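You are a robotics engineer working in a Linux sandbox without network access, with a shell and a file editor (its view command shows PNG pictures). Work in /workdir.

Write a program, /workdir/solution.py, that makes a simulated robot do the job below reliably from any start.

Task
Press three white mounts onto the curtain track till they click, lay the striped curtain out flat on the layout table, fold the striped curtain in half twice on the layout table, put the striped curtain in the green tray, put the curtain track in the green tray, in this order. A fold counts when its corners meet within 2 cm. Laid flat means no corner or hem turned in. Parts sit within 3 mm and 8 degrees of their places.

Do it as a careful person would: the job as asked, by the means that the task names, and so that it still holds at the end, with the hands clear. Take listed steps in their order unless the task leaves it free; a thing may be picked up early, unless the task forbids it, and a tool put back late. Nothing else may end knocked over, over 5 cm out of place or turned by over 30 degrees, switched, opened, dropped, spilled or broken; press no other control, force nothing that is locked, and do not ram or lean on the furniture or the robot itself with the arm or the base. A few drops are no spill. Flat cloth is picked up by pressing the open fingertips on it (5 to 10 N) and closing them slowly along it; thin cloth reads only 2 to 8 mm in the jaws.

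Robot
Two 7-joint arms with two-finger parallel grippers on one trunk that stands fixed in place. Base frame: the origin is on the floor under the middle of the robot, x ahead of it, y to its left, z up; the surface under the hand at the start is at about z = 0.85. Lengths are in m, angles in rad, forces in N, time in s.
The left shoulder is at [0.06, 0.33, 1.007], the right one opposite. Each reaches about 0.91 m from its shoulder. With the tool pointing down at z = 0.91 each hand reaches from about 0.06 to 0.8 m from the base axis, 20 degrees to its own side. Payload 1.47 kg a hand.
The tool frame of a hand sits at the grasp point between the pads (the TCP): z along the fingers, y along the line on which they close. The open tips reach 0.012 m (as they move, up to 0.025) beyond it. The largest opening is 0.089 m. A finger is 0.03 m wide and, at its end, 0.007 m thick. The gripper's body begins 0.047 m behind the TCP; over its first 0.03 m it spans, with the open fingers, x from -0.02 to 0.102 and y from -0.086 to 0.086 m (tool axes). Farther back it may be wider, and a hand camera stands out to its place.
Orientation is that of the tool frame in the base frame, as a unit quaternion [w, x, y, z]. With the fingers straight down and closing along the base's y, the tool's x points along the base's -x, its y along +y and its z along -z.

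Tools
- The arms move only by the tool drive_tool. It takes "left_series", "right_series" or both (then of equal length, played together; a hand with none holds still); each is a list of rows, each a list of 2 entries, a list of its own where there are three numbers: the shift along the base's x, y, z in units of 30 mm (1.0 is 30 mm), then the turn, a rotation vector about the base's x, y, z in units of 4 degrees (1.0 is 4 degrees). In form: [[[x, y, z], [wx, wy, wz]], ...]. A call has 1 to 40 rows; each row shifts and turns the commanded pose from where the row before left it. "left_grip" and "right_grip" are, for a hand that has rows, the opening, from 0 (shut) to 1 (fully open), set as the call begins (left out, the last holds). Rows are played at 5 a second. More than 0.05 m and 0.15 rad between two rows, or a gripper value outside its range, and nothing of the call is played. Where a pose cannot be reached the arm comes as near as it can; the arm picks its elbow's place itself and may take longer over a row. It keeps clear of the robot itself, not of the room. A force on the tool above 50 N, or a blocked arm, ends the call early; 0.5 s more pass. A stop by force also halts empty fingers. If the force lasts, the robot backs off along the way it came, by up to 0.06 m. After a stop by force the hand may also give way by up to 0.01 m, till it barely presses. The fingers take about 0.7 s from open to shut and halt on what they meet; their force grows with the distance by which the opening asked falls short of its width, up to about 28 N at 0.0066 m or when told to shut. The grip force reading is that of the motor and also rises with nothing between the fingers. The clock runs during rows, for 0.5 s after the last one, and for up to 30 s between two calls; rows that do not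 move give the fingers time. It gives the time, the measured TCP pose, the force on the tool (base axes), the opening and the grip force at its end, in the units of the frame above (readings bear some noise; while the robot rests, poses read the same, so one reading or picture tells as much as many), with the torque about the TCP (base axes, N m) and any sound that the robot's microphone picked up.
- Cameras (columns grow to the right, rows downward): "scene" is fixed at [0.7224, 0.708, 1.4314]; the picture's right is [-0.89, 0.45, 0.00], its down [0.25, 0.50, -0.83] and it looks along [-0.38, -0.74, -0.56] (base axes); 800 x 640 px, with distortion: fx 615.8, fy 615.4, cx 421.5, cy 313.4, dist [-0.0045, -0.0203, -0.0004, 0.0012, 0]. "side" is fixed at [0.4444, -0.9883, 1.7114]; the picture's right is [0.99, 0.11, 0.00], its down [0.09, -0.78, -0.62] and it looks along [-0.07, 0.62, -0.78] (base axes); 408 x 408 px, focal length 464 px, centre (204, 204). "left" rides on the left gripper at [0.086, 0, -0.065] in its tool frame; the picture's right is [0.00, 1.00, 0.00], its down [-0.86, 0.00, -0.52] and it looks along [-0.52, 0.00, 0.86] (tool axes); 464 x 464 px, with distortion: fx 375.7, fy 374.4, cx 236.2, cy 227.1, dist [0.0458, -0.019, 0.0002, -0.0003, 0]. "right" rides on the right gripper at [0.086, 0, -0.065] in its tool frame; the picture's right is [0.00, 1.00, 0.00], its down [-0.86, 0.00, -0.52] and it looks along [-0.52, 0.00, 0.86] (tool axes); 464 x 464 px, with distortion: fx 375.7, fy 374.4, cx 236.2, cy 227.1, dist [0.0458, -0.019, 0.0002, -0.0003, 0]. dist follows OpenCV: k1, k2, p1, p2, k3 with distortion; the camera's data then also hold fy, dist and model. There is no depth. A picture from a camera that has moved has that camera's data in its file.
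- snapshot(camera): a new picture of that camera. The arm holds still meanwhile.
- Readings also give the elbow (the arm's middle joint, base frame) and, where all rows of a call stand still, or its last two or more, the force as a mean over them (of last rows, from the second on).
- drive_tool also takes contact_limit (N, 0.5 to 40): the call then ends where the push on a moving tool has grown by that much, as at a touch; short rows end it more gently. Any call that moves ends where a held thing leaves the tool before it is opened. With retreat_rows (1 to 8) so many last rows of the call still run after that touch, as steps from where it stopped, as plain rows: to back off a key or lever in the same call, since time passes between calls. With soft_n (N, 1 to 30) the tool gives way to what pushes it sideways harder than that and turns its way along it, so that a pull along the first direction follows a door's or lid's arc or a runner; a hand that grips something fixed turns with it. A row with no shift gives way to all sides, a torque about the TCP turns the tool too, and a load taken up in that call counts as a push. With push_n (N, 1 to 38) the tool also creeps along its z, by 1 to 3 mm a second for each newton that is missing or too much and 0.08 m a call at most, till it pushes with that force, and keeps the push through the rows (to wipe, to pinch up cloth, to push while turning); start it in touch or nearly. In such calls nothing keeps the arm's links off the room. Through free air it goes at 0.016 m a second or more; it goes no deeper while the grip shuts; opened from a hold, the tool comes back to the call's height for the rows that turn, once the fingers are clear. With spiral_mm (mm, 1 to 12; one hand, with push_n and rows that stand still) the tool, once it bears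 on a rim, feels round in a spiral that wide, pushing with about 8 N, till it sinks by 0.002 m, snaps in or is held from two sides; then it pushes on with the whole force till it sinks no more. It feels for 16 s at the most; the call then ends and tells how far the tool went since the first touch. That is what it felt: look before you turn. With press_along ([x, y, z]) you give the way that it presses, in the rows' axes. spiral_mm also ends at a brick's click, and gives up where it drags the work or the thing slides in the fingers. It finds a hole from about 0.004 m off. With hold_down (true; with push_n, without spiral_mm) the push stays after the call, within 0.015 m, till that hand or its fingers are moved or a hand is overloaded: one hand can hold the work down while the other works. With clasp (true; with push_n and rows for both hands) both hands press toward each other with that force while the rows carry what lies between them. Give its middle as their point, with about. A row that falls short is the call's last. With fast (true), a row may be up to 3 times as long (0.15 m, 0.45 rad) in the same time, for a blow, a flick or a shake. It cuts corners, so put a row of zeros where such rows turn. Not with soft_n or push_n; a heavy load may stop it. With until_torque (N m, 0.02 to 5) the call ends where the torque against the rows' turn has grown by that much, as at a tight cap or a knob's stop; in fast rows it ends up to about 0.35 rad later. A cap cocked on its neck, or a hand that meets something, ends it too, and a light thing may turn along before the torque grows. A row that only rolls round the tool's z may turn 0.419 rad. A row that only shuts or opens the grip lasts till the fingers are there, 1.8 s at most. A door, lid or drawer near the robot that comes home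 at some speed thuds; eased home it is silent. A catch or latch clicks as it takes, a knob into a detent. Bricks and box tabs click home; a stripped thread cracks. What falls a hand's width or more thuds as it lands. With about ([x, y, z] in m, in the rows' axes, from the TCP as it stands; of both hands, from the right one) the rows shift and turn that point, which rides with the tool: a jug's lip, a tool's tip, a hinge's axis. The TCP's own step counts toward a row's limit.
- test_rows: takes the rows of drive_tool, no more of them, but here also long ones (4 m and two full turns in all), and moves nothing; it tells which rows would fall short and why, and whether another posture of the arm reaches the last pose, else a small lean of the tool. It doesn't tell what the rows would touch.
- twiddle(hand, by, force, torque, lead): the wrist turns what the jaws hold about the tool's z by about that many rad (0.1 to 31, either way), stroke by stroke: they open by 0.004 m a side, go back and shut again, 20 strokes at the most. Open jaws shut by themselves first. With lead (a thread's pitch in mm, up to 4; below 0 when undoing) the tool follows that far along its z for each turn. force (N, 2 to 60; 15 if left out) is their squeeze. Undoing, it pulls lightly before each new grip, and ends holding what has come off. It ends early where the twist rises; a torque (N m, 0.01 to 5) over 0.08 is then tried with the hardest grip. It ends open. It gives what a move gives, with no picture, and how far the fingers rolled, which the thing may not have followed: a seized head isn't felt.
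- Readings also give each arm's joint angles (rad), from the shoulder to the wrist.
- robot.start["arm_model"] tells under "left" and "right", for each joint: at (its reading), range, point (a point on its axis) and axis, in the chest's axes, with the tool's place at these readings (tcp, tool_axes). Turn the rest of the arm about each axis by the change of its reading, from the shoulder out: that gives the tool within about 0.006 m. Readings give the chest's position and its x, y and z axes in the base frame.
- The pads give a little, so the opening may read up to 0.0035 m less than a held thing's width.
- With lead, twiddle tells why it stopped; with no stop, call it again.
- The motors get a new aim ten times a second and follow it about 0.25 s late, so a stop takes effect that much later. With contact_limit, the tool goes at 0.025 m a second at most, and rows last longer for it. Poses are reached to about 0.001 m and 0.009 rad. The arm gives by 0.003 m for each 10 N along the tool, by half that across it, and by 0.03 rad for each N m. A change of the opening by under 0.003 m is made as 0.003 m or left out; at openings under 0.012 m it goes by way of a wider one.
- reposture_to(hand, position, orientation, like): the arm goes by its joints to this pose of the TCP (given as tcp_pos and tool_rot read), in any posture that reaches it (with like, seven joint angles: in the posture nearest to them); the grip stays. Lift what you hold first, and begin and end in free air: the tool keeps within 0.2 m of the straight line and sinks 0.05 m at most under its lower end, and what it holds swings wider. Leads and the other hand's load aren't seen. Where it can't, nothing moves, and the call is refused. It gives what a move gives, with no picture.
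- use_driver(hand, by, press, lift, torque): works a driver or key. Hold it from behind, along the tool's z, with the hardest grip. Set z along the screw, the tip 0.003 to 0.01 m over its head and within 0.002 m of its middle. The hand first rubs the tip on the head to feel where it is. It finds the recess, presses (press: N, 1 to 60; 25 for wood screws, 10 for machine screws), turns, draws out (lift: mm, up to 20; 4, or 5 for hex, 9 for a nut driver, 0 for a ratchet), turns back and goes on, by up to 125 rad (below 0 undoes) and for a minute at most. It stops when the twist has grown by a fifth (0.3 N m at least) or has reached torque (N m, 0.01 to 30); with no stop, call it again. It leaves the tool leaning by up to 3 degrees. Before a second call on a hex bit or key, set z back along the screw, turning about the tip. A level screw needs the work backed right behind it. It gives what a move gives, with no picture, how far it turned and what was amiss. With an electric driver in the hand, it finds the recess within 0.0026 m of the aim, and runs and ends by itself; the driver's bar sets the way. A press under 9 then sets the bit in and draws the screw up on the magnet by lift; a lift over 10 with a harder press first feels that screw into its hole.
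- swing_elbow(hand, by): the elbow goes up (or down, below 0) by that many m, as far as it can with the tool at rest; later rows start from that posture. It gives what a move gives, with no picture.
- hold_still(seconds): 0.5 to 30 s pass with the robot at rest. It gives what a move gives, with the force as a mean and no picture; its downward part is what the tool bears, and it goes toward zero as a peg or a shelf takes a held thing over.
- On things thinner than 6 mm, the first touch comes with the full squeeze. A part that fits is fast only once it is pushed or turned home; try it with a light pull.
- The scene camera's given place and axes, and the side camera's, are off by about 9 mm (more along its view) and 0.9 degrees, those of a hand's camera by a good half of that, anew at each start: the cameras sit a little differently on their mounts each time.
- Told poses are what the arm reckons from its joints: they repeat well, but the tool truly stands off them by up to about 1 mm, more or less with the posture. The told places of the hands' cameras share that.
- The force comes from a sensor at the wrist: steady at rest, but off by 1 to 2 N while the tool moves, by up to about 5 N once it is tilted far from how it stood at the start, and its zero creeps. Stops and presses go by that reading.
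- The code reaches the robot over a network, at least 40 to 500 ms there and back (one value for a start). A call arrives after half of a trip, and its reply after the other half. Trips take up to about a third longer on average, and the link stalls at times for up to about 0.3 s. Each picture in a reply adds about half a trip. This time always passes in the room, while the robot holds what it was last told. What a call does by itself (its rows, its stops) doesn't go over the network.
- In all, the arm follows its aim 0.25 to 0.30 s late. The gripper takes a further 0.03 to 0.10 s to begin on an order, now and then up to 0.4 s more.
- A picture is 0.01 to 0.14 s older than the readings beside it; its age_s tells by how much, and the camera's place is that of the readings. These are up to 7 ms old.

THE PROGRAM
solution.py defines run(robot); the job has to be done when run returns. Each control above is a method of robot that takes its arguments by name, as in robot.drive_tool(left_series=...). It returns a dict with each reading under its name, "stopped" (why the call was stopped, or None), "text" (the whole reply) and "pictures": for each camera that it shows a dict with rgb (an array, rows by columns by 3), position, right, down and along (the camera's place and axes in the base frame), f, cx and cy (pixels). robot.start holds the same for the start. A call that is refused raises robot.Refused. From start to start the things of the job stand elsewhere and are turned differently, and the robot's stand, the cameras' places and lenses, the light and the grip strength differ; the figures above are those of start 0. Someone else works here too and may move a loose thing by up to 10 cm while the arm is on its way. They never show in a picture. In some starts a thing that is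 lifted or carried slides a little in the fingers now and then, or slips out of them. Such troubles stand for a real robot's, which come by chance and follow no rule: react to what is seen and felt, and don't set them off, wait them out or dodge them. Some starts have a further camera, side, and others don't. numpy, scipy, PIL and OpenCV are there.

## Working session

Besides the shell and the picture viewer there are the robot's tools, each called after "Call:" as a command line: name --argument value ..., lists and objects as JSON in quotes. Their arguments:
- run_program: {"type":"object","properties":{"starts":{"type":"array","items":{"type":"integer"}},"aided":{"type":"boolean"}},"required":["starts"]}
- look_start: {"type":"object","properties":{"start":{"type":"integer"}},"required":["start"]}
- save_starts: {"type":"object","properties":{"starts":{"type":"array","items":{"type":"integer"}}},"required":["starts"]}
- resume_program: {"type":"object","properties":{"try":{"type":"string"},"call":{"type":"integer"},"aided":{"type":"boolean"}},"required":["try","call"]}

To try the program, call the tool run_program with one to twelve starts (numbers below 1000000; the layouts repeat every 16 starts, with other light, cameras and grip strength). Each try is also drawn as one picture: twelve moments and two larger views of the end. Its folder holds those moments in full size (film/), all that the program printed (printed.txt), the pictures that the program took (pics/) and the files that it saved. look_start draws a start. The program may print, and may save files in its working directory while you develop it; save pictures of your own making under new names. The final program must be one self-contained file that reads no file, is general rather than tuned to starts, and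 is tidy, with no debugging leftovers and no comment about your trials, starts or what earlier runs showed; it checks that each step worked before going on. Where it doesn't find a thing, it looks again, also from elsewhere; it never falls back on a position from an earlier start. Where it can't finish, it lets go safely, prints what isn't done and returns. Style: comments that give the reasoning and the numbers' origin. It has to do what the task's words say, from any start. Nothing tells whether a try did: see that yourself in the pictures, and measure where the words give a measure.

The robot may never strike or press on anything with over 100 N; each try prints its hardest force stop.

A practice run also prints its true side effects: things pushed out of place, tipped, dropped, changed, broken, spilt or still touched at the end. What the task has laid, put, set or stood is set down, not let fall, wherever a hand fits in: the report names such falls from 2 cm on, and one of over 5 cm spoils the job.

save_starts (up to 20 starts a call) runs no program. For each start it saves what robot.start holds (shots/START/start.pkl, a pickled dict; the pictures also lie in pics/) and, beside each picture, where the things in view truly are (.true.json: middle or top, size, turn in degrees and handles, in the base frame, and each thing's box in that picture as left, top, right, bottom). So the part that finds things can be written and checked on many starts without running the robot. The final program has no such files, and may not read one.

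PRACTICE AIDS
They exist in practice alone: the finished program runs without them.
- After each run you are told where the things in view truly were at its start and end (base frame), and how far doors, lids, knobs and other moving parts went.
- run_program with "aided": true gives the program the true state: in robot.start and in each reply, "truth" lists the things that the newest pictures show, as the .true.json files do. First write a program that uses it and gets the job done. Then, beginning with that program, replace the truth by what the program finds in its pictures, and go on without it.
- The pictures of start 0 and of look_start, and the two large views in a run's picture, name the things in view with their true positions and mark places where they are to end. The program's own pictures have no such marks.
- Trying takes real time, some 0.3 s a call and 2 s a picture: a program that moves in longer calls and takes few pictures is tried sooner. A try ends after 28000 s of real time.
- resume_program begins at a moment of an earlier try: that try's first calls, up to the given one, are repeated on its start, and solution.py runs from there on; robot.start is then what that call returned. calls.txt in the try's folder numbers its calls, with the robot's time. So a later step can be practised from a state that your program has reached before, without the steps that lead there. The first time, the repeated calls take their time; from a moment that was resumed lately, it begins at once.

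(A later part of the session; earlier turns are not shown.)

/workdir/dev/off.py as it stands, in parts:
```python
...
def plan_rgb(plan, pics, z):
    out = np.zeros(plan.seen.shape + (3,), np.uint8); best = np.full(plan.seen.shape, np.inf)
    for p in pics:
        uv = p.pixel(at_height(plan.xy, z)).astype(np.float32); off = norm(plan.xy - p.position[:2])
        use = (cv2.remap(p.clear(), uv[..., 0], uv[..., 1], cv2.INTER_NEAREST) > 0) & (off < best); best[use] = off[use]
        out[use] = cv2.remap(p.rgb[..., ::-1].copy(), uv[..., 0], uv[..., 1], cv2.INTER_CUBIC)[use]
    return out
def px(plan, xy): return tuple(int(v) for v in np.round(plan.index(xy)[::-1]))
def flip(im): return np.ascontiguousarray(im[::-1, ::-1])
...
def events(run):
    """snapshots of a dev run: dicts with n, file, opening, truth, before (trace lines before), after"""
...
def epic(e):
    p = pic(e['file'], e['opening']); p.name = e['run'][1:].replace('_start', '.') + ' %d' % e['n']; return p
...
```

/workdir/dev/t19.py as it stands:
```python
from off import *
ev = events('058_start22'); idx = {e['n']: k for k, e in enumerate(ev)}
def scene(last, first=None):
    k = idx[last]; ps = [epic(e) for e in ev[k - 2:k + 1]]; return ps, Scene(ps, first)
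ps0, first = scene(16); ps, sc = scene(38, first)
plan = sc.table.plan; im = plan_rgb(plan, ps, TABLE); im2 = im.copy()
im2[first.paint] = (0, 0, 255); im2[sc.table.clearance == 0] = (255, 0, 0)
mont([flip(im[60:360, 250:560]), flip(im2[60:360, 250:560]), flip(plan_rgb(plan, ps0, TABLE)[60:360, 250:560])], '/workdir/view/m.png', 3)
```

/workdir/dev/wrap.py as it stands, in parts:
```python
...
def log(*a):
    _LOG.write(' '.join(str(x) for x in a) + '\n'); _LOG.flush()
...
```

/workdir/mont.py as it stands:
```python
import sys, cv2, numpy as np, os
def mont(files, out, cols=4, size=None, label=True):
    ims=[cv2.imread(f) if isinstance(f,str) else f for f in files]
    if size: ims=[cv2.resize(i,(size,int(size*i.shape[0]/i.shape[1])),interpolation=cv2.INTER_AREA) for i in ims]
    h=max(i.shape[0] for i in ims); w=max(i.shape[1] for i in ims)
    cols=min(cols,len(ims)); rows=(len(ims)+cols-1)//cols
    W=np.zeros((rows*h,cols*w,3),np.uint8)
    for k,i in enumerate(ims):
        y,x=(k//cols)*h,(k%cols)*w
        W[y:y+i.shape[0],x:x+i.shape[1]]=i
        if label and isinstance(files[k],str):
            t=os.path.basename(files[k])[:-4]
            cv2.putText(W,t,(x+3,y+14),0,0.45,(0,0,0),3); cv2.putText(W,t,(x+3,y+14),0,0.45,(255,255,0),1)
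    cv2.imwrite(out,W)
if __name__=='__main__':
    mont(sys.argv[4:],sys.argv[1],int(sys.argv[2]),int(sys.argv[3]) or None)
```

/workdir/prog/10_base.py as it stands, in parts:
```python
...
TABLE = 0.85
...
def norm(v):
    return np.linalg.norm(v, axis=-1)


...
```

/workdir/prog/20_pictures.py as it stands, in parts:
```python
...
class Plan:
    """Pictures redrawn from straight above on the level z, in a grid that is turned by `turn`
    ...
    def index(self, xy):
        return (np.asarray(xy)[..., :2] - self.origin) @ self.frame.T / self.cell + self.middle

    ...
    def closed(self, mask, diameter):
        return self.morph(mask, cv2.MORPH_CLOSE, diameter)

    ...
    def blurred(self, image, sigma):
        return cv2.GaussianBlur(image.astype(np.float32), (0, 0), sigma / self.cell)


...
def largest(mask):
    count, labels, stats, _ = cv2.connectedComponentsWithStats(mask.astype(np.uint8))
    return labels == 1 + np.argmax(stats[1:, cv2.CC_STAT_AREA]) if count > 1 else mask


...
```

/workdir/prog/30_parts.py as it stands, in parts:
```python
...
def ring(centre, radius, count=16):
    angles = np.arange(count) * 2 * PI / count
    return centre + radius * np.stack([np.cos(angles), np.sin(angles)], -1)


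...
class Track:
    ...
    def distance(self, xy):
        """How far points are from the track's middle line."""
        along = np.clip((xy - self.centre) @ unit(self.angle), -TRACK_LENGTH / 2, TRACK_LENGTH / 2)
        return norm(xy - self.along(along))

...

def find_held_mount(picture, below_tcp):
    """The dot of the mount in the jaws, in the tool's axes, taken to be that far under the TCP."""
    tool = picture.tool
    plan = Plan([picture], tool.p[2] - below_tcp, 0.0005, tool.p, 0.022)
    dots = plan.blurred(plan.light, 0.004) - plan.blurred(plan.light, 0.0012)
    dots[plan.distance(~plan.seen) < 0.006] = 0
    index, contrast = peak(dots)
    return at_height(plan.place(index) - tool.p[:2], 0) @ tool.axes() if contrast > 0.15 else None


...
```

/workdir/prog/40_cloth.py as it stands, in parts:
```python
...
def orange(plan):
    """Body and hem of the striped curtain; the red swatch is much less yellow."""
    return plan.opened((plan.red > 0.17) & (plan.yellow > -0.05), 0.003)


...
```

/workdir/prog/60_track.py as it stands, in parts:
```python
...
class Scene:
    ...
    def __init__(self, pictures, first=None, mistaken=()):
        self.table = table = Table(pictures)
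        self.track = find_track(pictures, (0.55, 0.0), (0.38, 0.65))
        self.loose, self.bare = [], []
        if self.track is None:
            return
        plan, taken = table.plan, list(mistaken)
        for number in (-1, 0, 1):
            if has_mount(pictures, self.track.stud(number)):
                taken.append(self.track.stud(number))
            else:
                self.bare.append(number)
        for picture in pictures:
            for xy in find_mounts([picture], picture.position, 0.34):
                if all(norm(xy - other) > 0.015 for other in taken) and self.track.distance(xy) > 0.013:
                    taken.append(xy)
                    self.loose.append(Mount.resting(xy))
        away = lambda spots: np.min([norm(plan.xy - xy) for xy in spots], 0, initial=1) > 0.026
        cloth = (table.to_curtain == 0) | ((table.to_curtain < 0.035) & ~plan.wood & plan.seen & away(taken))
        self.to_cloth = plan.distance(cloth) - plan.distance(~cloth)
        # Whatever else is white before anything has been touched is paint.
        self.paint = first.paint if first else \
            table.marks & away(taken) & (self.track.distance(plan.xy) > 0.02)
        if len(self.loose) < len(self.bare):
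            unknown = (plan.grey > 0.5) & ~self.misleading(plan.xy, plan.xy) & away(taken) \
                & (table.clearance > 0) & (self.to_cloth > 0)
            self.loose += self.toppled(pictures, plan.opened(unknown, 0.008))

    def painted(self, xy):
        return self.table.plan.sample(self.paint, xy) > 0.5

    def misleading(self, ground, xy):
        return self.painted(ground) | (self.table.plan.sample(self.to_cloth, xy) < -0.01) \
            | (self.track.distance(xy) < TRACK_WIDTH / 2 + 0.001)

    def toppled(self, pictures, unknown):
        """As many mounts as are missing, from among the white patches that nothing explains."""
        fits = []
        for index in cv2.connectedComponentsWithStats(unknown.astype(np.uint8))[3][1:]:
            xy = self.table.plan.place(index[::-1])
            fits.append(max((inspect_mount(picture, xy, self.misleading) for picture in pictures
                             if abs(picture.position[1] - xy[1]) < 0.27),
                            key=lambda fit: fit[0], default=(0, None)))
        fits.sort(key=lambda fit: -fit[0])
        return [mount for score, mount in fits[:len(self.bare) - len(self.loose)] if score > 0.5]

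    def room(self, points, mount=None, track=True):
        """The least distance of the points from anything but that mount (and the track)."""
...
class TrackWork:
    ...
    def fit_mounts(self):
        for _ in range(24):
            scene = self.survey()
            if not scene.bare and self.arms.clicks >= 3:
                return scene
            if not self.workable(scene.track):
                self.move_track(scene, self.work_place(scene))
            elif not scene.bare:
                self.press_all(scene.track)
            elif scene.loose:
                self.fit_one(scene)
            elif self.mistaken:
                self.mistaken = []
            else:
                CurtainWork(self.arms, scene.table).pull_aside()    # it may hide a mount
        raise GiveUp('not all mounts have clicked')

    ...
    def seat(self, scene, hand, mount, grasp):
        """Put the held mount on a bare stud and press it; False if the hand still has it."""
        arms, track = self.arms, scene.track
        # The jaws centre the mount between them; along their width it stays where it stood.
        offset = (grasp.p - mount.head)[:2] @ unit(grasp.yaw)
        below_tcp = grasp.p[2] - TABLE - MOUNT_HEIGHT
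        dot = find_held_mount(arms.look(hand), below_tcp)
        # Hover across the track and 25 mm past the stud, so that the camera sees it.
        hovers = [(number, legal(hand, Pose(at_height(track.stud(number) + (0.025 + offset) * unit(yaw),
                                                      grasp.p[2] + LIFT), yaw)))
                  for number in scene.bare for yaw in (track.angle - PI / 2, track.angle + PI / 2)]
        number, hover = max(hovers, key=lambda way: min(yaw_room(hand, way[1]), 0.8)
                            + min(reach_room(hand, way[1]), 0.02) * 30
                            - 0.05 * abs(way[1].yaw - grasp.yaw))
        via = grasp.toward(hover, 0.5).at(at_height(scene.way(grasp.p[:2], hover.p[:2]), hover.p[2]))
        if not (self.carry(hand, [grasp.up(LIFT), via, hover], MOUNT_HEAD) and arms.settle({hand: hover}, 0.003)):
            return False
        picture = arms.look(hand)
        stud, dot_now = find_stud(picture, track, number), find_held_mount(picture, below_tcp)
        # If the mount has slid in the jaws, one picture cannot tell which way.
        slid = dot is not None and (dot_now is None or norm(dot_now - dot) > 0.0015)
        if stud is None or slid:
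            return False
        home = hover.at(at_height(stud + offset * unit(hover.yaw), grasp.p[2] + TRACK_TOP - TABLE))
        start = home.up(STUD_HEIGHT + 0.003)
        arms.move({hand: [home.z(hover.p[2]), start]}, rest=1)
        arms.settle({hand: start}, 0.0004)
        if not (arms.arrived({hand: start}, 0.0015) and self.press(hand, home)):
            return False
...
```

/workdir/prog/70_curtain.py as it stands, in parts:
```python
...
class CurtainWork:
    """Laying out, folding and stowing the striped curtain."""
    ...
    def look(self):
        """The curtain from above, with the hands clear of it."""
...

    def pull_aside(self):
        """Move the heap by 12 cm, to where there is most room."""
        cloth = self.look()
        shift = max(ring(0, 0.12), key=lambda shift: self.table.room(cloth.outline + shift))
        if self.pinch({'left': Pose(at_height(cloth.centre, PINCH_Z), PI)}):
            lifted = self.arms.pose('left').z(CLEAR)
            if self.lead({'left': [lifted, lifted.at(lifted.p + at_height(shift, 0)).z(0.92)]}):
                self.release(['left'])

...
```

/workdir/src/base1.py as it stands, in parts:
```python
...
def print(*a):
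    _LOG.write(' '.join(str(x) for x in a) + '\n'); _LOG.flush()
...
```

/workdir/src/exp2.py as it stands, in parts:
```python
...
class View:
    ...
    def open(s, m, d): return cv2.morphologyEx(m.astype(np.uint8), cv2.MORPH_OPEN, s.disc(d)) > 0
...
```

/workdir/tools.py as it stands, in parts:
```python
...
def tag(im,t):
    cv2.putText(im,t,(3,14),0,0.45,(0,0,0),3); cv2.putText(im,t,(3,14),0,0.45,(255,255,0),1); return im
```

View /workdir/view/m.png

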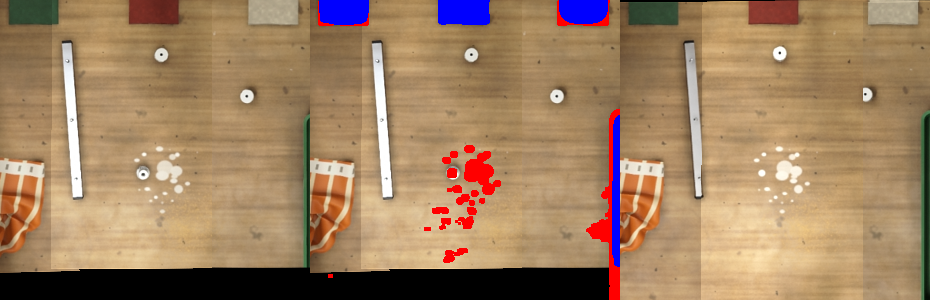

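```bash
cd /workdir; python3 - <<'E'
s = open('prog/60_track.py').read()
a = s.index("        self.paint = first.paint"); b = s.index("    def painted")
s = s[:a] + '''        self.paint = first.paint if first else \\
            (plan.grey > 0.3) & away(taken) & (self.track.distance(plan.xy) > 0.02)
        if len(self.loose) < len(self.bare):
            unknown = (plan.grey > 0.5) & ~self.misleading(plan.xy, plan.xy) & away(taken) \\
                & (table.clearance > 0.01) & (self.to_cloth > 0) & (plan.xy[..., 0] > table.edge)
            self.loose += self.toppled(pictures, plan.blurred(unknown, 0.006) > 0.3)

''' + s[b:]
s = s.replace("if score > 0.5]", "if score > 0.52]")
s = s.replace("norm(dot_now - dot) > 0.0015)", "norm(dot_now - dot) > 0.0035)")
s = s.replace("dot = find_held_mount(arms.look(hand), below_tcp)", "dot = find_held_mount(arms.look(hand), below_tcp, abs(offset) + 0.005)")
s = s.replace("find_held_mount(picture, below_tcp)", "find_held_mount(picture, below_tcp, 0.02)")
s = s.replace("CurtainWork(self.arms, scene.table).pull_aside()    # it may hide a mount", "CurtainWork(self.arms, scene.table).pull_aside(scene.track)     # it may hide a mount")
open('prog/60_track.py', 'w').write(s)
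s = open('prog/30_parts.py').read()
s = s.replace("def find_held_mount(picture, below_tcp):", "def find_held_mount(picture, below_tcp, within):")
s = s.replace("dots[plan.distance(~plan.seen) < 0.006] = 0", "dots[(plan.distance(~plan.seen) < 0.006) | (norm(plan.xy - tool.p[:2]) > within)] = 0")
open('prog/30_parts.py', 'w').write(s)
s = open('prog/70_curtain.py').read()
s = s.replace('''    def pull_aside(self):
        """Move the heap by 12 cm, to where there is most room."""
        cloth = self.look()
        shift = max(ring(0, 0.12), key=lambda shift: self.table.room(cloth.outline + shift))
''', '''    def pull_aside(self, track):
        """Move the heap by 8 cm, to where there is most room."""
        cloth = self.look()
        shift = max(ring(0, 0.08), key=lambda shift: min(self.table.room(cloth.outline + shift),
                                                         track.distance(cloth.outline + shift).min()))
''')
open('prog/70_curtain.py', 'w').write(s)
E
cd dev; cat >> t19.py <<'E'
print([(m.head, m.axis) for m in sc.loose])
E
python3 t19.py; cat > cl.py <<'E'
# story of the cloth stage
import sys, re, glob
for r in sorted(glob.glob(f'/workdir/runs/{sys.argv[1]}_start*'), key=lambda r: int(r.split('start')[-1])):
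    o = []; n = 0; op = None
    for l in open(r + '/log.txt'):
        m = re.match(r'\[(\d+) ', l)
        if m:
            n = int(m.group(1))
            if o and 'left the tool' in l: o.append('SLIP')
            if o and 'blocked' in l: o.append('BLOCK')
            if o and 'fell short' in l or 'falls short' in l: o.append('SHORT')
        if 'T curtain' in l: op = l.split()[-1]
        if l.startswith('< cloth'): o.append(f"[{n}:{op[1:] if op and op[0] == '0' else op} f{l.split()[3].replace('0.', '.')} c{l.split('corners')[1].count('(')}]")
        if l.startswith('FOLD'): o.append(l.strip()[4:].replace(',', ''))
        for k, v in (('> lay ', 'lay'), ('> lay\n', 'lay'), ('> drag', 'drag'), ('> shake_out', 'shake'), ('< pinch False', 'MISS'), ('> first_fold', 'F1'), ('> second_fold', 'F2'), ('> tow', 'tow')):
            if l.startswith(k): o.append(v)
    print(r.split('start')[-1], ' '.join(o))
E
python3 cl.py 058
```

```text
[(array([ 0.68486719, -0.00127477,  0.868     ]), array([0., 0., 1.])), (array([ 0.60638383, -0.1793021 ,  0.868     ]), array([0., 0., 1.])), (array([0.45777452, 0.03387528, 0.868     ]), array([0., 0., 1.]))]
3 [336:.25 f.224 c0] drag [349:.47 f.164 c1] lay [363:.96 f.014 c3] lay [381:.98 f.007 c4] [381:.98 f.007 c4] F1 [401:.48 f.141 c1]  1 [42 33] F2 [422:.25 f.227 c1]  2 [38 74 41 59 37 64] tow [440:.25 f.224 c0]
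5 [122:.28 f.188 c1] drag [135:.52 f.140 c1] lay [149:.77 f.086 c2] lay [167:.97 f.023 c3] lay [185:.98 f.020 c4] lay [203:.97 f.017 c3] shake MISS [213:.97 f.017 c3] lay [231:.98 f.021 c3] lay [247:1.0 f.022 c2] lay [261:.91 f.025 c2] lay [275:.74 f.054 c1] shake [287:.32 f1.164 c0] shake MISS [297:.32 f.155 c0] shake [309:.26 f.225 c0] shake [321:.18 f.270 c1] shake [333:.17 f.255 c0] shake
7 [152:.29 f.203 c0] drag [165:.49 f.159 c2] lay [179:.97 f.013 c3] [179:.97 f.013 c3] F1 [199:.5 f.124 c2]  1 [12 11] F2 [220:.28 f.201 c0]  2 [8 23 20 20 14 23] shake [234:.31 f.212 c1] shake [246:.19 f.213 c1] shake MISS [258:.19 f.214 c0] shake [270:.36 f.166 c0] lay [284:.75 f.070 c3] lay [298:.83 f.047 c2] lay [316:.98 f.008 c4] [316:.98 f.008 c4] F1 [336:.5 f.121 c2]  1 [11 7] F2 [357:.28 f.204 c1]  2 [15 24 21 26 21 4] tow [375:.27 f.204 c1]
11 [126:.29 f.207 c1] drag [139:.41 f.157 c3] lay MISS [149:.45 f.141 c2] shake [161:.28 f.257 c0] shake MISS [171:.28 f.242 c1] shake MISS [181:.28 f.239 c1] shake [193:.35 f.259 c0] shake [205:.32 f.167 c0] shake [217:.3 f.183 c0] shake [229:.29 f.206 c0] shake [241:.29 f.234 c0] shake [253:.22 f.214 c0] shake [265:.2 f.209 c0] shake [277:.19 f.223 c0] shake MISS [287:.19 f.220 c0] shake [299:.12 f.306 c0] shake
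12 [131:.29 f.206 c1] drag [144:.46 f.148 c4] lay MISS [154:.51 f.132 c1] shake [166:.27 f.236 c0] shake MISS [176:.28 f.176 c0] shake MISS [186:.28 f.254 c0] shake [198:.32 f.280 c2] lay [212:.76 f.072 c2] lay [230:.98 f.011 c4] [230:.98 f.011 c4] F1 [250:.51 f.123 c2]  1 [49 21] F2 [271:.26 f.207 c1]  2 [17 28 19] tow [289:.25 f.205 c1]
13 [123:.25 f.259 c0] drag [136:.53 f.166 c1] lay [150:.86 f.049 c2] lay [168:.98 f.013 c4] [168:.98 f.013 c4] F1 [188:.5 f.121 c2]  1 [16 33] F2 [210:.27 f.203 c1]  2 [15 16 17 45 48 34] tow [228:.25 f.206 c1]
14 [175:.29 f.204 c0] drag [188:.48 f.160 c2] lay [202:.97 f.010 c4] [202:.97 f.010 c4] F1 [222:.5 f.125 c1]  1 [15 13] F2 [243:.27 f.203 c1]  2 [14 34 31 29 15 27] tow [264:.28 f.223 c0]
15 [156:.29 f.206 c1] drag [169:.49 f.160 c1] lay [183:.83 f.071 c2] lay [201:.96 f.012 c4] [201:.96 f.012 c4] F1 [221:.5 f.121 c1]  1 [8 41] F2 [242:.28 f.204 c1]  2 [11 15 22 49 59 39] shake [256:.36 f.210 c0] shake [268:.3 f.287 c0] shake [280:.25 f.203 c1] shake MISS [290:.25 f.209 c1] shake [302:.38 f.160 c1] shake [314:.32 f.161 c0] shake [326:.34 f.179 c1] shake [338:.3 f.196 c0] shake [350:.33 f.214 c0] shake [362:.32 f.289 c0] shake [374:.15 f.334 c0] shake [386:.18 f.280 c0] shake [398:.2 f.223 c0] shake
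16 [213:.25 f.232 c0] drag [224:.46 f.159 c2] lay [238:.93 f.044 c2] lay [253:.89 f.030 c2] lay [271:.97 f.018 c2] lay [290:.97 f.035 c2] shake [302:.66 f.127 c1] shake MISS [312:.66 f.135 c1] shake MISS [322:.67 f.164 c1] shake MISS [332:.66 f.132 c1] shake MISS [342:.66 f.171 c1] shake MISS [352:.66 f.129 c1] shake MISS [362:.67 f.169 c1] shake MISS [372:.67 f.126 c1] shake MISS [382:.67 f.164 c1] shake MISS [392:.67 f.165 c1] shake MISS
17 [190:.27 f.231 c0] drag [203:.57 f.119 c2] lay [217:.82 f.061 c2] lay [235:.96 f.025 c3] lay [253:.94 f.018 c3] lay [269:.92 f.024 c1] shake MISS [279:.93 f.026 c1] lay [293:.96 f.018 c2] lay [307:.91 f.030 c2] shake [319:.33 f.166 c1] shake MISS [329:.32 f.168 c0] shake [341:.21 f.241 c0] shake [353:.21 f.239 c0] shake [365:.39 f.192 c0] shake
22 [243:.29 f.206 c1] [269:.28 f.208 c0] [295:.23 f.204 c0] [341:.22 f.225 c0] [367:.2 f.241 c0]
25 [172:.23 f.207 c0] drag [185:.5 f.140 c2] lay [199:.91 f.032 c2] lay [215:.91 f.029 c2] lay [229:.92 f.028 c2] lay [243:.91 f.029 c2] shake [255:.62 f.081 c0] shake [267:.52 f.119 c0] shake [279:.29 f.235 c0] shake [291:.23 f.217 c0] shake [303:.23 f.215 c0] shake [315:.23 f.207 c0] shake [327:.18 f.223 c0] shake [339:.21 f.247 c0] shake [351:.21 f.336 c1] shake [363:.3 f.268 c1] shake
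```

```bash
cd /workdir/dev; cat > cv.py <<'E'
# cv.py size run:n,n ... : top views of the curtain with true corners
from off import *
ims = []; half = float(sys.argv[1]); W = int(os.environ.get('W', 280))
for spec in sys.argv[2:]:
    run, ns = spec.split(':'); a, b = run.split('.'); run = f'{int(a):03d}_start{b}'; ev = {e['n']: e for e in events(run)}
    for n in ns.split(','):
        e = ev[min(k for k in ev if k >= int(n))]; p = epic(e)
        pl = Plan([p], TABLE + 0.002, 0.003, p.position[:2], 0.4); c = pl.xy[largest(pl.closed(orange(pl), 0.03))]; c = (c.min(0) + c.max(0)) / 2
        pl = Plan([p], TABLE + 0.003, 2 * half / W, c, half); im = plan_rgb(pl, [p], TABLE + 0.003)
        if e['curtain'] is not None:
            for q, col in zip(e['curtain'], [(255, 0, 0), (0, 255, 0), (255, 0, 255), (255, 255, 0)]): cv2.circle(im, px(pl, q[:2]), 2, col, -1)
        ims.append(tag(flip(im), p.name))
mont(ims, '/workdir/view/m.png', 1400 // W)
E
python3 cv.py 0.25 58.5:149,167,185,203,247 58.25:185,199,215,229,243 58.16:238,253,271,290,302 58.17:235,253,269,293,307
```

```text
(no output)
```

View /workdir/view/m.png

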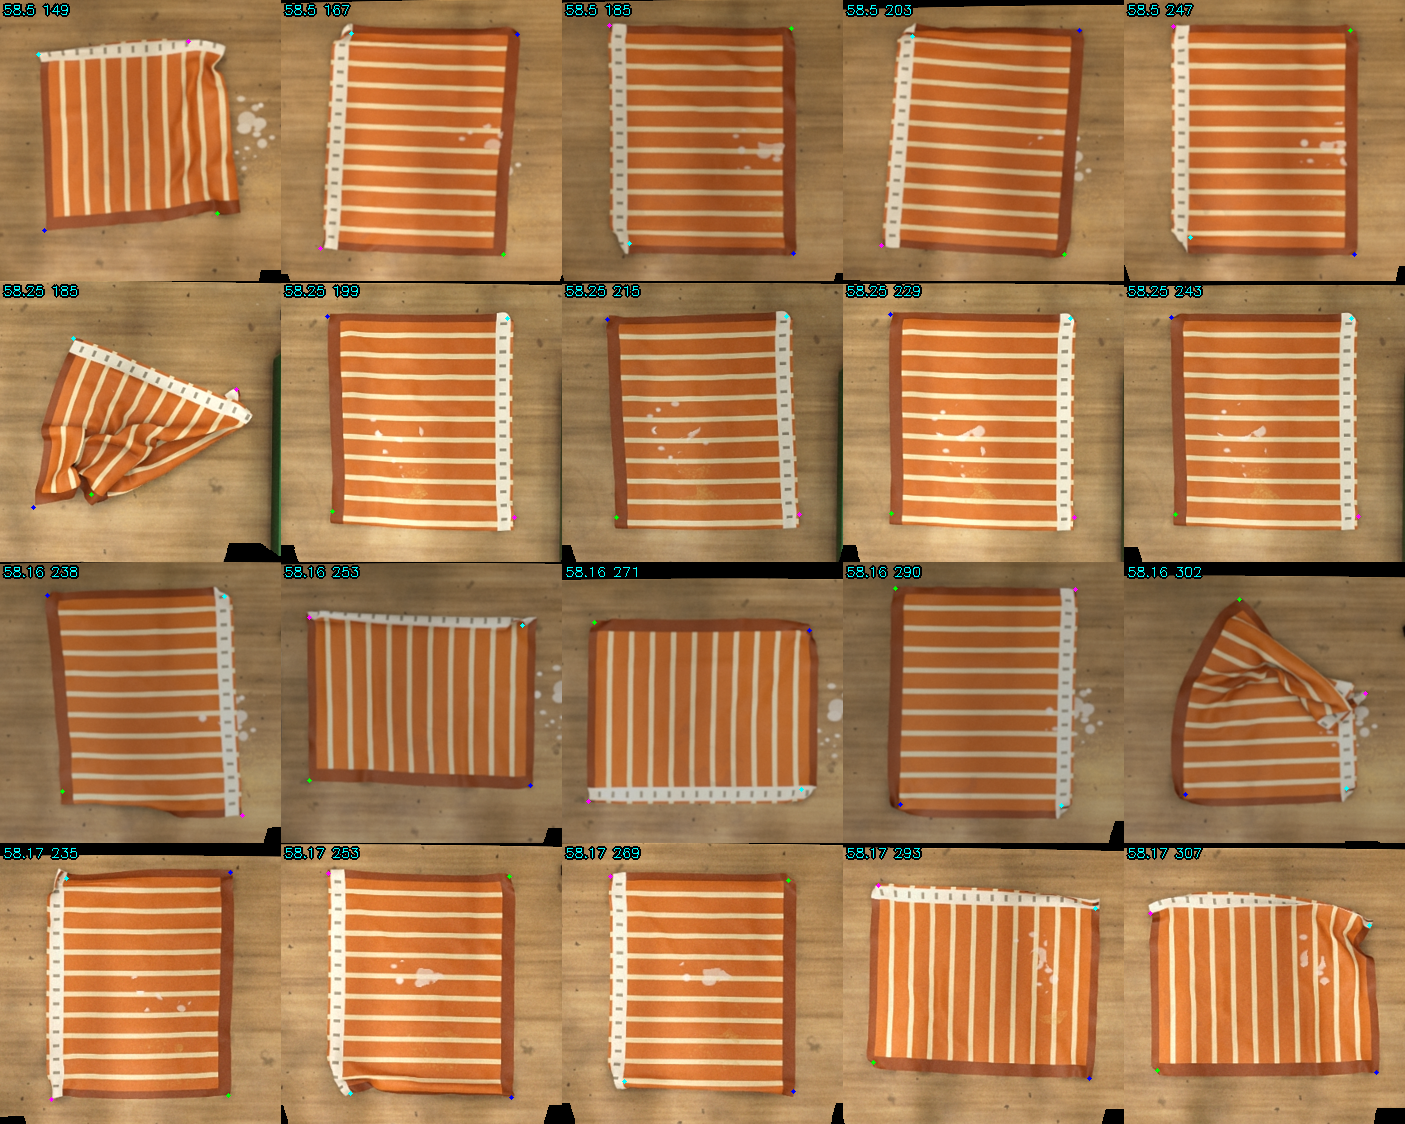

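```bash
cd /workdir/dev; cat > cz.py <<'E'
# cz.py half run:n/corner,... : zoom on true corners
from off import *
ims = []; half = float(sys.argv[1]); W = int(os.environ.get('W', 200))
for spec in sys.argv[2:]:
    run, ns = spec.split(':'); a, b = run.split('.'); run = f'{int(a):03d}_start{b}'; ev = {e['n']: e for e in events(run)}
    for n in ns.split(','):
        n, k = n.split('/'); e = ev[min(k for k in ev if k >= int(n))]; p = epic(e)
        pl = Plan([p], TABLE + 0.003, 2 * half / W, e['curtain'][int(k)], half); im = plan_rgb(pl, [p], TABLE + 0.003)
        for q, col in zip(e['curtain'], [(255, 0, 0), (0, 255, 0), (255, 0, 255), (255, 255, 0)]): cv2.circle(im, px(pl, q[:2]), 2, col, -1)
        ims.append(tag(flip(im), p.name + ' z%d' % (1000 * (e['curtain'][int(k)][2] - TABLE))))
mont(ims, '/workdir/view/m.png', 1400 // W)
E
python3 cz.py 0.05 58.5:149/3,167/3,185/3,203/3,231/3,247/3,261/3 58.17:217/3,235/3,253/3,269/3,293/3 58.16:224/3,238/3,253/3,271/3,271/0,290/3,290/0 58.25:185/2,199/2,199/3,229/3 58.3:363/3,381/3 58.7:179/3 58.14:202/3 58.15:201/3; cp ../view/m.png ../view/m2.png; python3 cv.py 0.2 58.3:402 58.12:251 58.13:189 58.15:222 58.7:200,221,358 58.14:223,244 58.13:211
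```

```text
(no output)
```

View /workdir/view/m2.png

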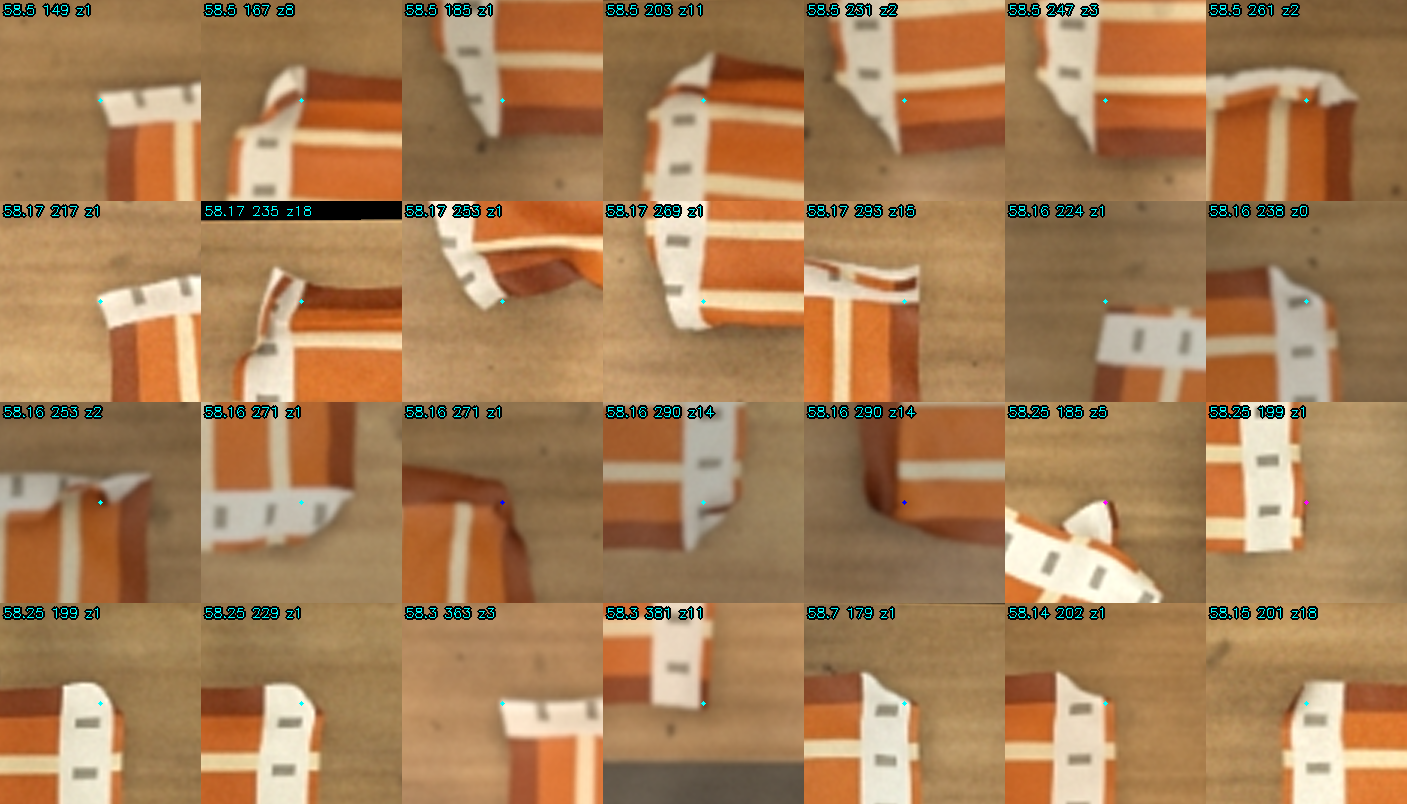

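View /workdir/view/m.png

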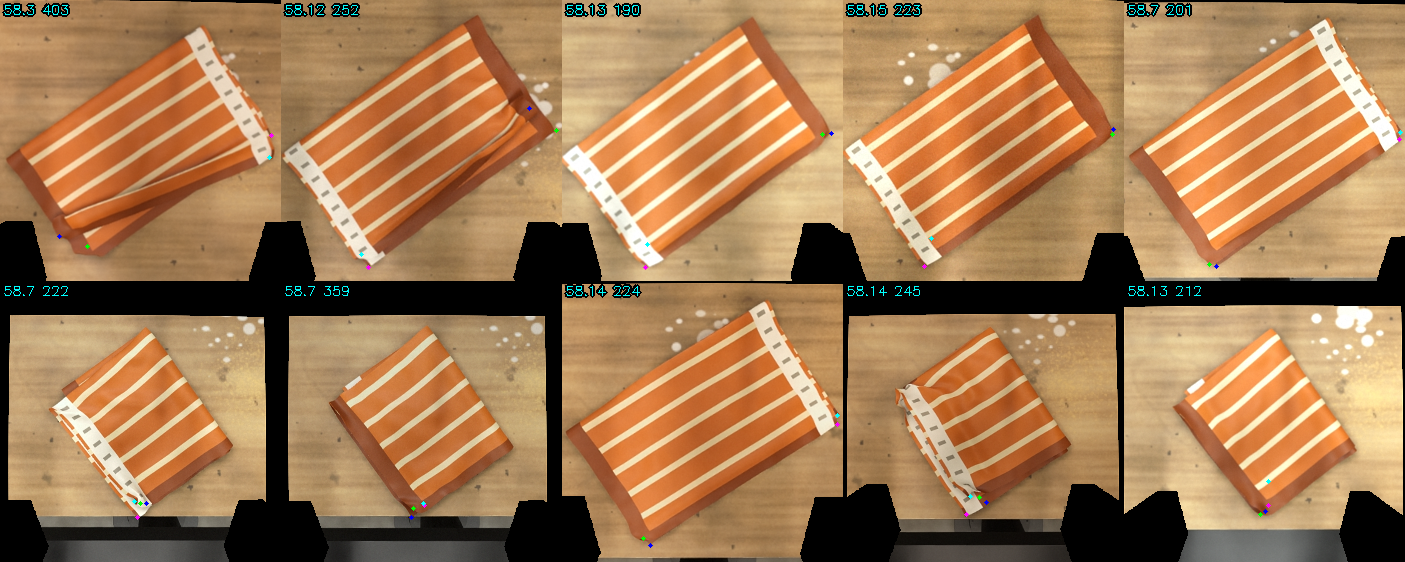

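```bash
cd /workdir/dev; python3 ls.py 058_start5 149 167 -a -c | cut -c1-250; echo; python3 ls.py 058_start7 165 179 -a -c | cut -c1-250
```

```text
 [149 snaps {camera: left} t=226]
149 < cloth flaw .086 rag .014 box [[.297 -.101] [.61 -.06] [.585 .26] [.262 .246]] corners [([.582 .262] 1 ([.264 .247] None]
149 > lay
149 > pinch {left: [.5728 .2498 .879 ] yaw=2.4988  right: [.2748 .237  .879 ] yaw=-2.3187 }
 [150 drive l12 r12 {fast: True g: .45 g: .45} t=231]
 [151 drive l2 r2 {} t=232] | l [.572 .2501 .9452] F[.0 -.2 .5] w.04 gf0.0 | r [.275 .2365 .9448] F[-.1 -.2 .1] w.04 gf0.0
 [152 drive l3 r3 {} t=234] | l [.5732 .2497 .8784] F[-.4 -.2 .3] w.04 gf0.0 | r [.2742 .2383 .8801] F[.0 .0 .0] w.04 gf0.0
 [153 drive l2 r2 {push_n: 7} t=235] | l [.5738 .2497 .8753] F[-1.1 .1 4.1] w.04 gf0.5 | r [.2742 .2385 .8754] F[-.1 .0 2.4] w.04 gf0.4
 [154 drive l2 r2 {push_n: 7 g: .0 g: .0} t=237] | l [.5728 .2483 .8758] F[-4.1 -1.4 7.1] w.002 gf28.4 | r [.2776 .2385 .8759] F[2.8 -.7 6.8] w.0015 gf28.0
    T curtain [[.281 .241 .85] [.293 -.058 .857] [.606 .001 .85] [.567 .254 .85]] top .871 open .79
 [155 drive l3 r3 {} t=238] | l [.5718 .249 .8787] F[-3.1 -.3 .3] w.002 gf28.0 | r [.2767 .2369 .8783] F[2.7 .0 -.1] w.0015 gf28.1
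    T curtain [[.28 .24 .853] [.293 -.058 .857] [.606 .001 .85] [.566 .254 .853]] top .873 open .79
 [156 drive l24 r24 {} t=244] | l [.1993 .1361 1.2865] F[-.3 -.5 -.1] w.002 gf27.9 | r [.1952 -.1347 1.2855] F[-.1 .1 .0] w.0015 gf27.9
    T curtain [[.195 -.132 1.26] [.198 -.107 .876] [.198 .209 .9] [.199 .127 1.261]] top 1.281 open .08
 [157 drive l1 r1 {contact_limit: 3} t=246] STOP r touch | l [.1985 .144 1.2864] F[-.2 -3.2 .0] w.002 gf27.6 | r [.1964 -.1437 1.2849] F[.1 2.6 -.2] w.0015 gf28.8
    T curtain [[.196 -.141 1.259] [.192 -.106 .88] [.211 .212 .902] [.198 .135 1.261]] top 1.281 open .09
 [158 drive l3 r3 {} t=247] | l [.1984 .1422 1.2847] F[-.1 -1.6 .5] w.002 gf27.6 | r [.198 -.1419 1.2848] F[-.1 1.3 -.1] w.0015 gf27.7
    T curtain [[.198 -.139 1.259] [.191 -.107 .878] [.202 .212 .901] [.198 .133 1.26]] top 1.279 open .08
 [159 drive l21 r21 {} t=252] | l [.6377 .1418 .8863] F[-.1 -2.2 .5] w.002 gf28.1 | r [.6386 -.1422 .8871] F[-.5 1.6 -.1] w.0015 gf27.7
    T curtain [[.641 -.14 .862] [.268 -.131 .858] [.276 .195 .853] [.645 .135 .861]] top .881 open .91
 [160 drive l1 r1 {} t=253] | l [.6383 .1419 .8804] F[-.6 -1.9 .6] w.002 gf27.6 | r [.639 -.1419 .8842] F[-.7 1.1 6.2] w.0015 gf27.3
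    T curtain [[.642 -.139 .859] [.268 -.131 .858] [.276 .195 .853] [.645 .135 .855]] top .875 open .91
 [161 drive l1 r1 {g: .22 g: .22} t=255] | l [.6382 .1424 .8804] F[-.1 -.3 .0] w.02 gf0.0 | r [.6391 -.1413 .8855] F[-.1 .1 .1] w.0195 gf0.1
    T curtain [[.633 -.136 .858] [.268 -.131 .858] [.276 .195 .853] [.644 .126 .852]] top .87 open .91
 [162 drive l4 r4 {} t=256] | l [.6654 .1705 .8792] F[.0 -.7 .8] w.02 gf0.0 | r [.6651 -.17 .8764] F[-1.4 .4 4.5] w.0195 gf0.7
    T curtain [[.655 -.154 .851] [.269 -.13 .858] [.281 .196 .853] [.667 .146 .852]] top .864 open .96
 [163 drive l1 r1 {} t=258] | l [.6668 .1693 .9005] F[-.4 -.4 .2] w.02 gf0.1 | r [.6655 -.1701 .8971] F[-.3 .0 .1] w.0195 gf0.1
    T curtain [[.662 -.155 .862] [.269 -.13 .858] [.281 .196 .853] [.665 .141 .858]] top .862 open .97
 [164 drive l1 r1 {g: .67 g: .67} t=260] | l [.6668 .1693 .9005] F[-.4 -.5 .1] w.06 gf0.1 | r [.6655 -.1702 .8971] F[-.2 .0 .1] w.0595 gf0.0
 [165 drive l2 r2 {} t=261]
 [166 drive l10 r10 {fast: True g: 1.0 g: 1.0} t=264]
 [167 snaps {camera: left} t=264]
167 < cloth flaw .023 rag .015 box [[.266 -.131] [.675 -.161] [.674 .173] [.279 .195]] corners [([.268 -.133] None ([.674 -.157] None ([.28 .192] 1]
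167 > lay
167 > pinch {left: [.2893 .1815 .879 ] yaw=3.8580  right: [ .278  -.1232 .879 ] yaw=-3.9551 }

 [165 snaps {camera: left} t=232]
165 < cloth flaw .159 rag .017 box [[.376 -.022] [.448 -.219] [.667 .069] [.383 .226]] corners [([.657 .051] 1 ([.387 .206] None]
165 > lay
165 > pinch {left: [.3936 .1928 .879 ] yaw=3.6243  right: [.6435 .0503 .879 ] yaw=-4.6732 }
 [166 drive l10 r10 {fast: True g: .45 g: .45} t=235]
 [167 drive l2 r2 {} t=236] | l [.3935 .1929 .9448] F[-.2 -.1 .1] w.0404 gf0.1 | r [.643 .0501 .9466] F[-.7 .4 -.1] w.04 gf0.1
 [168 drive l3 r3 {} t=238] | l [.3933 .1924 .8787] F[-.4 .3 -.1] w.0404 gf0.1 | r [.644 .0494 .8784] F[-.4 .3 .5] w.04 gf0.1
 [169 drive l2 r2 {push_n: 7} t=239] | l [.3939 .1922 .8755] F[-1.2 .1 3.7] w.0404 gf0.1 | r [.6437 .0503 .8763] F[-1.3 -.4 4.2] w.0404 gf0.3
 [170 drive l2 r2 {push_n: 7 g: .0 g: .0} t=241] | l [.3943 .1915 .8757] F[.1 -.7 7.1] w.0016 gf26.4 | r [.6436 .051 .8768] F[-1.5 .5 7.1] w.002 gf27.2
    T curtain [[.395 .192 .856] [.366 .073 .851] [.491 -.148 .852] [.644 .05 .851]] top .886 open .53
 [171 drive l3 r3 {} t=242] | l [.3937 .1918 .8799] F[.4 -.6 .0] w.0016 gf27.2 | r [.6432 .0502 .8788] F[-1.3 1.1 .6] w.002 gf26.9
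    T curtain [[.394 .192 .86] [.366 .073 .851] [.491 -.148 .852] [.643 .049 .853]] top .886 open .53
 [172 drive l23 r23 {} t=247] | l [.23 .1358 1.2854] F[-.3 -.3 -.5] w.0016 gf26.7 | r [.2305 -.1356 1.2853] F[-.8 .6 .1] w.002 gf26.9
    T curtain [[.23 .135 1.265] [.176 .116 .883] [.22 -.196 .89] [.231 -.136 1.26]] top 1.274 open .12
 [173 drive l1 r1 {contact_limit: 3} t=249] STOP l touch | l [.2295 .1513 1.2857] F[-.3 -2.2 -.2] w.0016 gf26.3 | r [.2289 -.151 1.2859] F[-.8 2.2 .2] w.002 gf26.8
    T curtain [[.23 .151 1.266] [.23 .149 .878] [.241 -.167 .874] [.23 -.152 1.261]] top 1.275 open .06
 [174 drive l3 r3 {} t=250] | l [.2299 .1495 1.2848] F[-.3 -1.2 -.1] w.0016 gf27.2 | r [.2307 -.1493 1.2844] F[-.8 .9 -.2] w.002 gf27.3
    T curtain [[.23 .149 1.265] [.222 .151 .877] [.245 -.166 .872] [.231 -.15 1.259]] top 1.273 open .07
 [175 drive l21 r21 {} t=255] | l [.6705 .1495 .8874] F[.0 -1.8 .7] w.0016 gf27.2 | r [.6698 -.1481 .888] F[-.4 2.3 .2] w.002 gf26.5
    T curtain [[.672 .149 .867] [.29 .152 .857] [.288 -.173 .854] [.669 -.149 .863]] top .877 open .96
 [176 drive l1 r1 {g: .67 g: .67} t=256] | l [.6697 .1501 .8861] F[-.3 -.1 .1] w.06 gf0.1 | r [.6687 -.1495 .8867] F[-.6 .1 .1] w.06 gf0.1
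    T curtain [[.696 .162 .855] [.291 .152 .857] [.288 -.174 .853] [.686 -.159 .851]] top .862 open .97
 [177 drive l2 r2 {} t=257]
 [178 drive l10 r10 {fast: True g: 1.0 g: 1.0} t=260]
 [179 snaps {camera: left} t=260]
179 < cloth flaw .013 rag .008 box [[.286 -.173] [.699 -.165] [.697 .166] [.289 .154]] corners [([.29 -.174] 0 ([.697 .163] None ([.291 .153] None]
179 < cloth flaw .013 rag .008 box [[.286 -.173] [.699 -.165] [.697 .166] [.289 .154]] corners [([.29 -.174] 0 ([.697 .163] None ([.291 .153] None]
179 > first_fold
179 > pinch {left: [.2991 .1442 .879 ] yaw=3.9377  right: [ .2963 -.1624 .879 ] yaw=-3.9221 }
```

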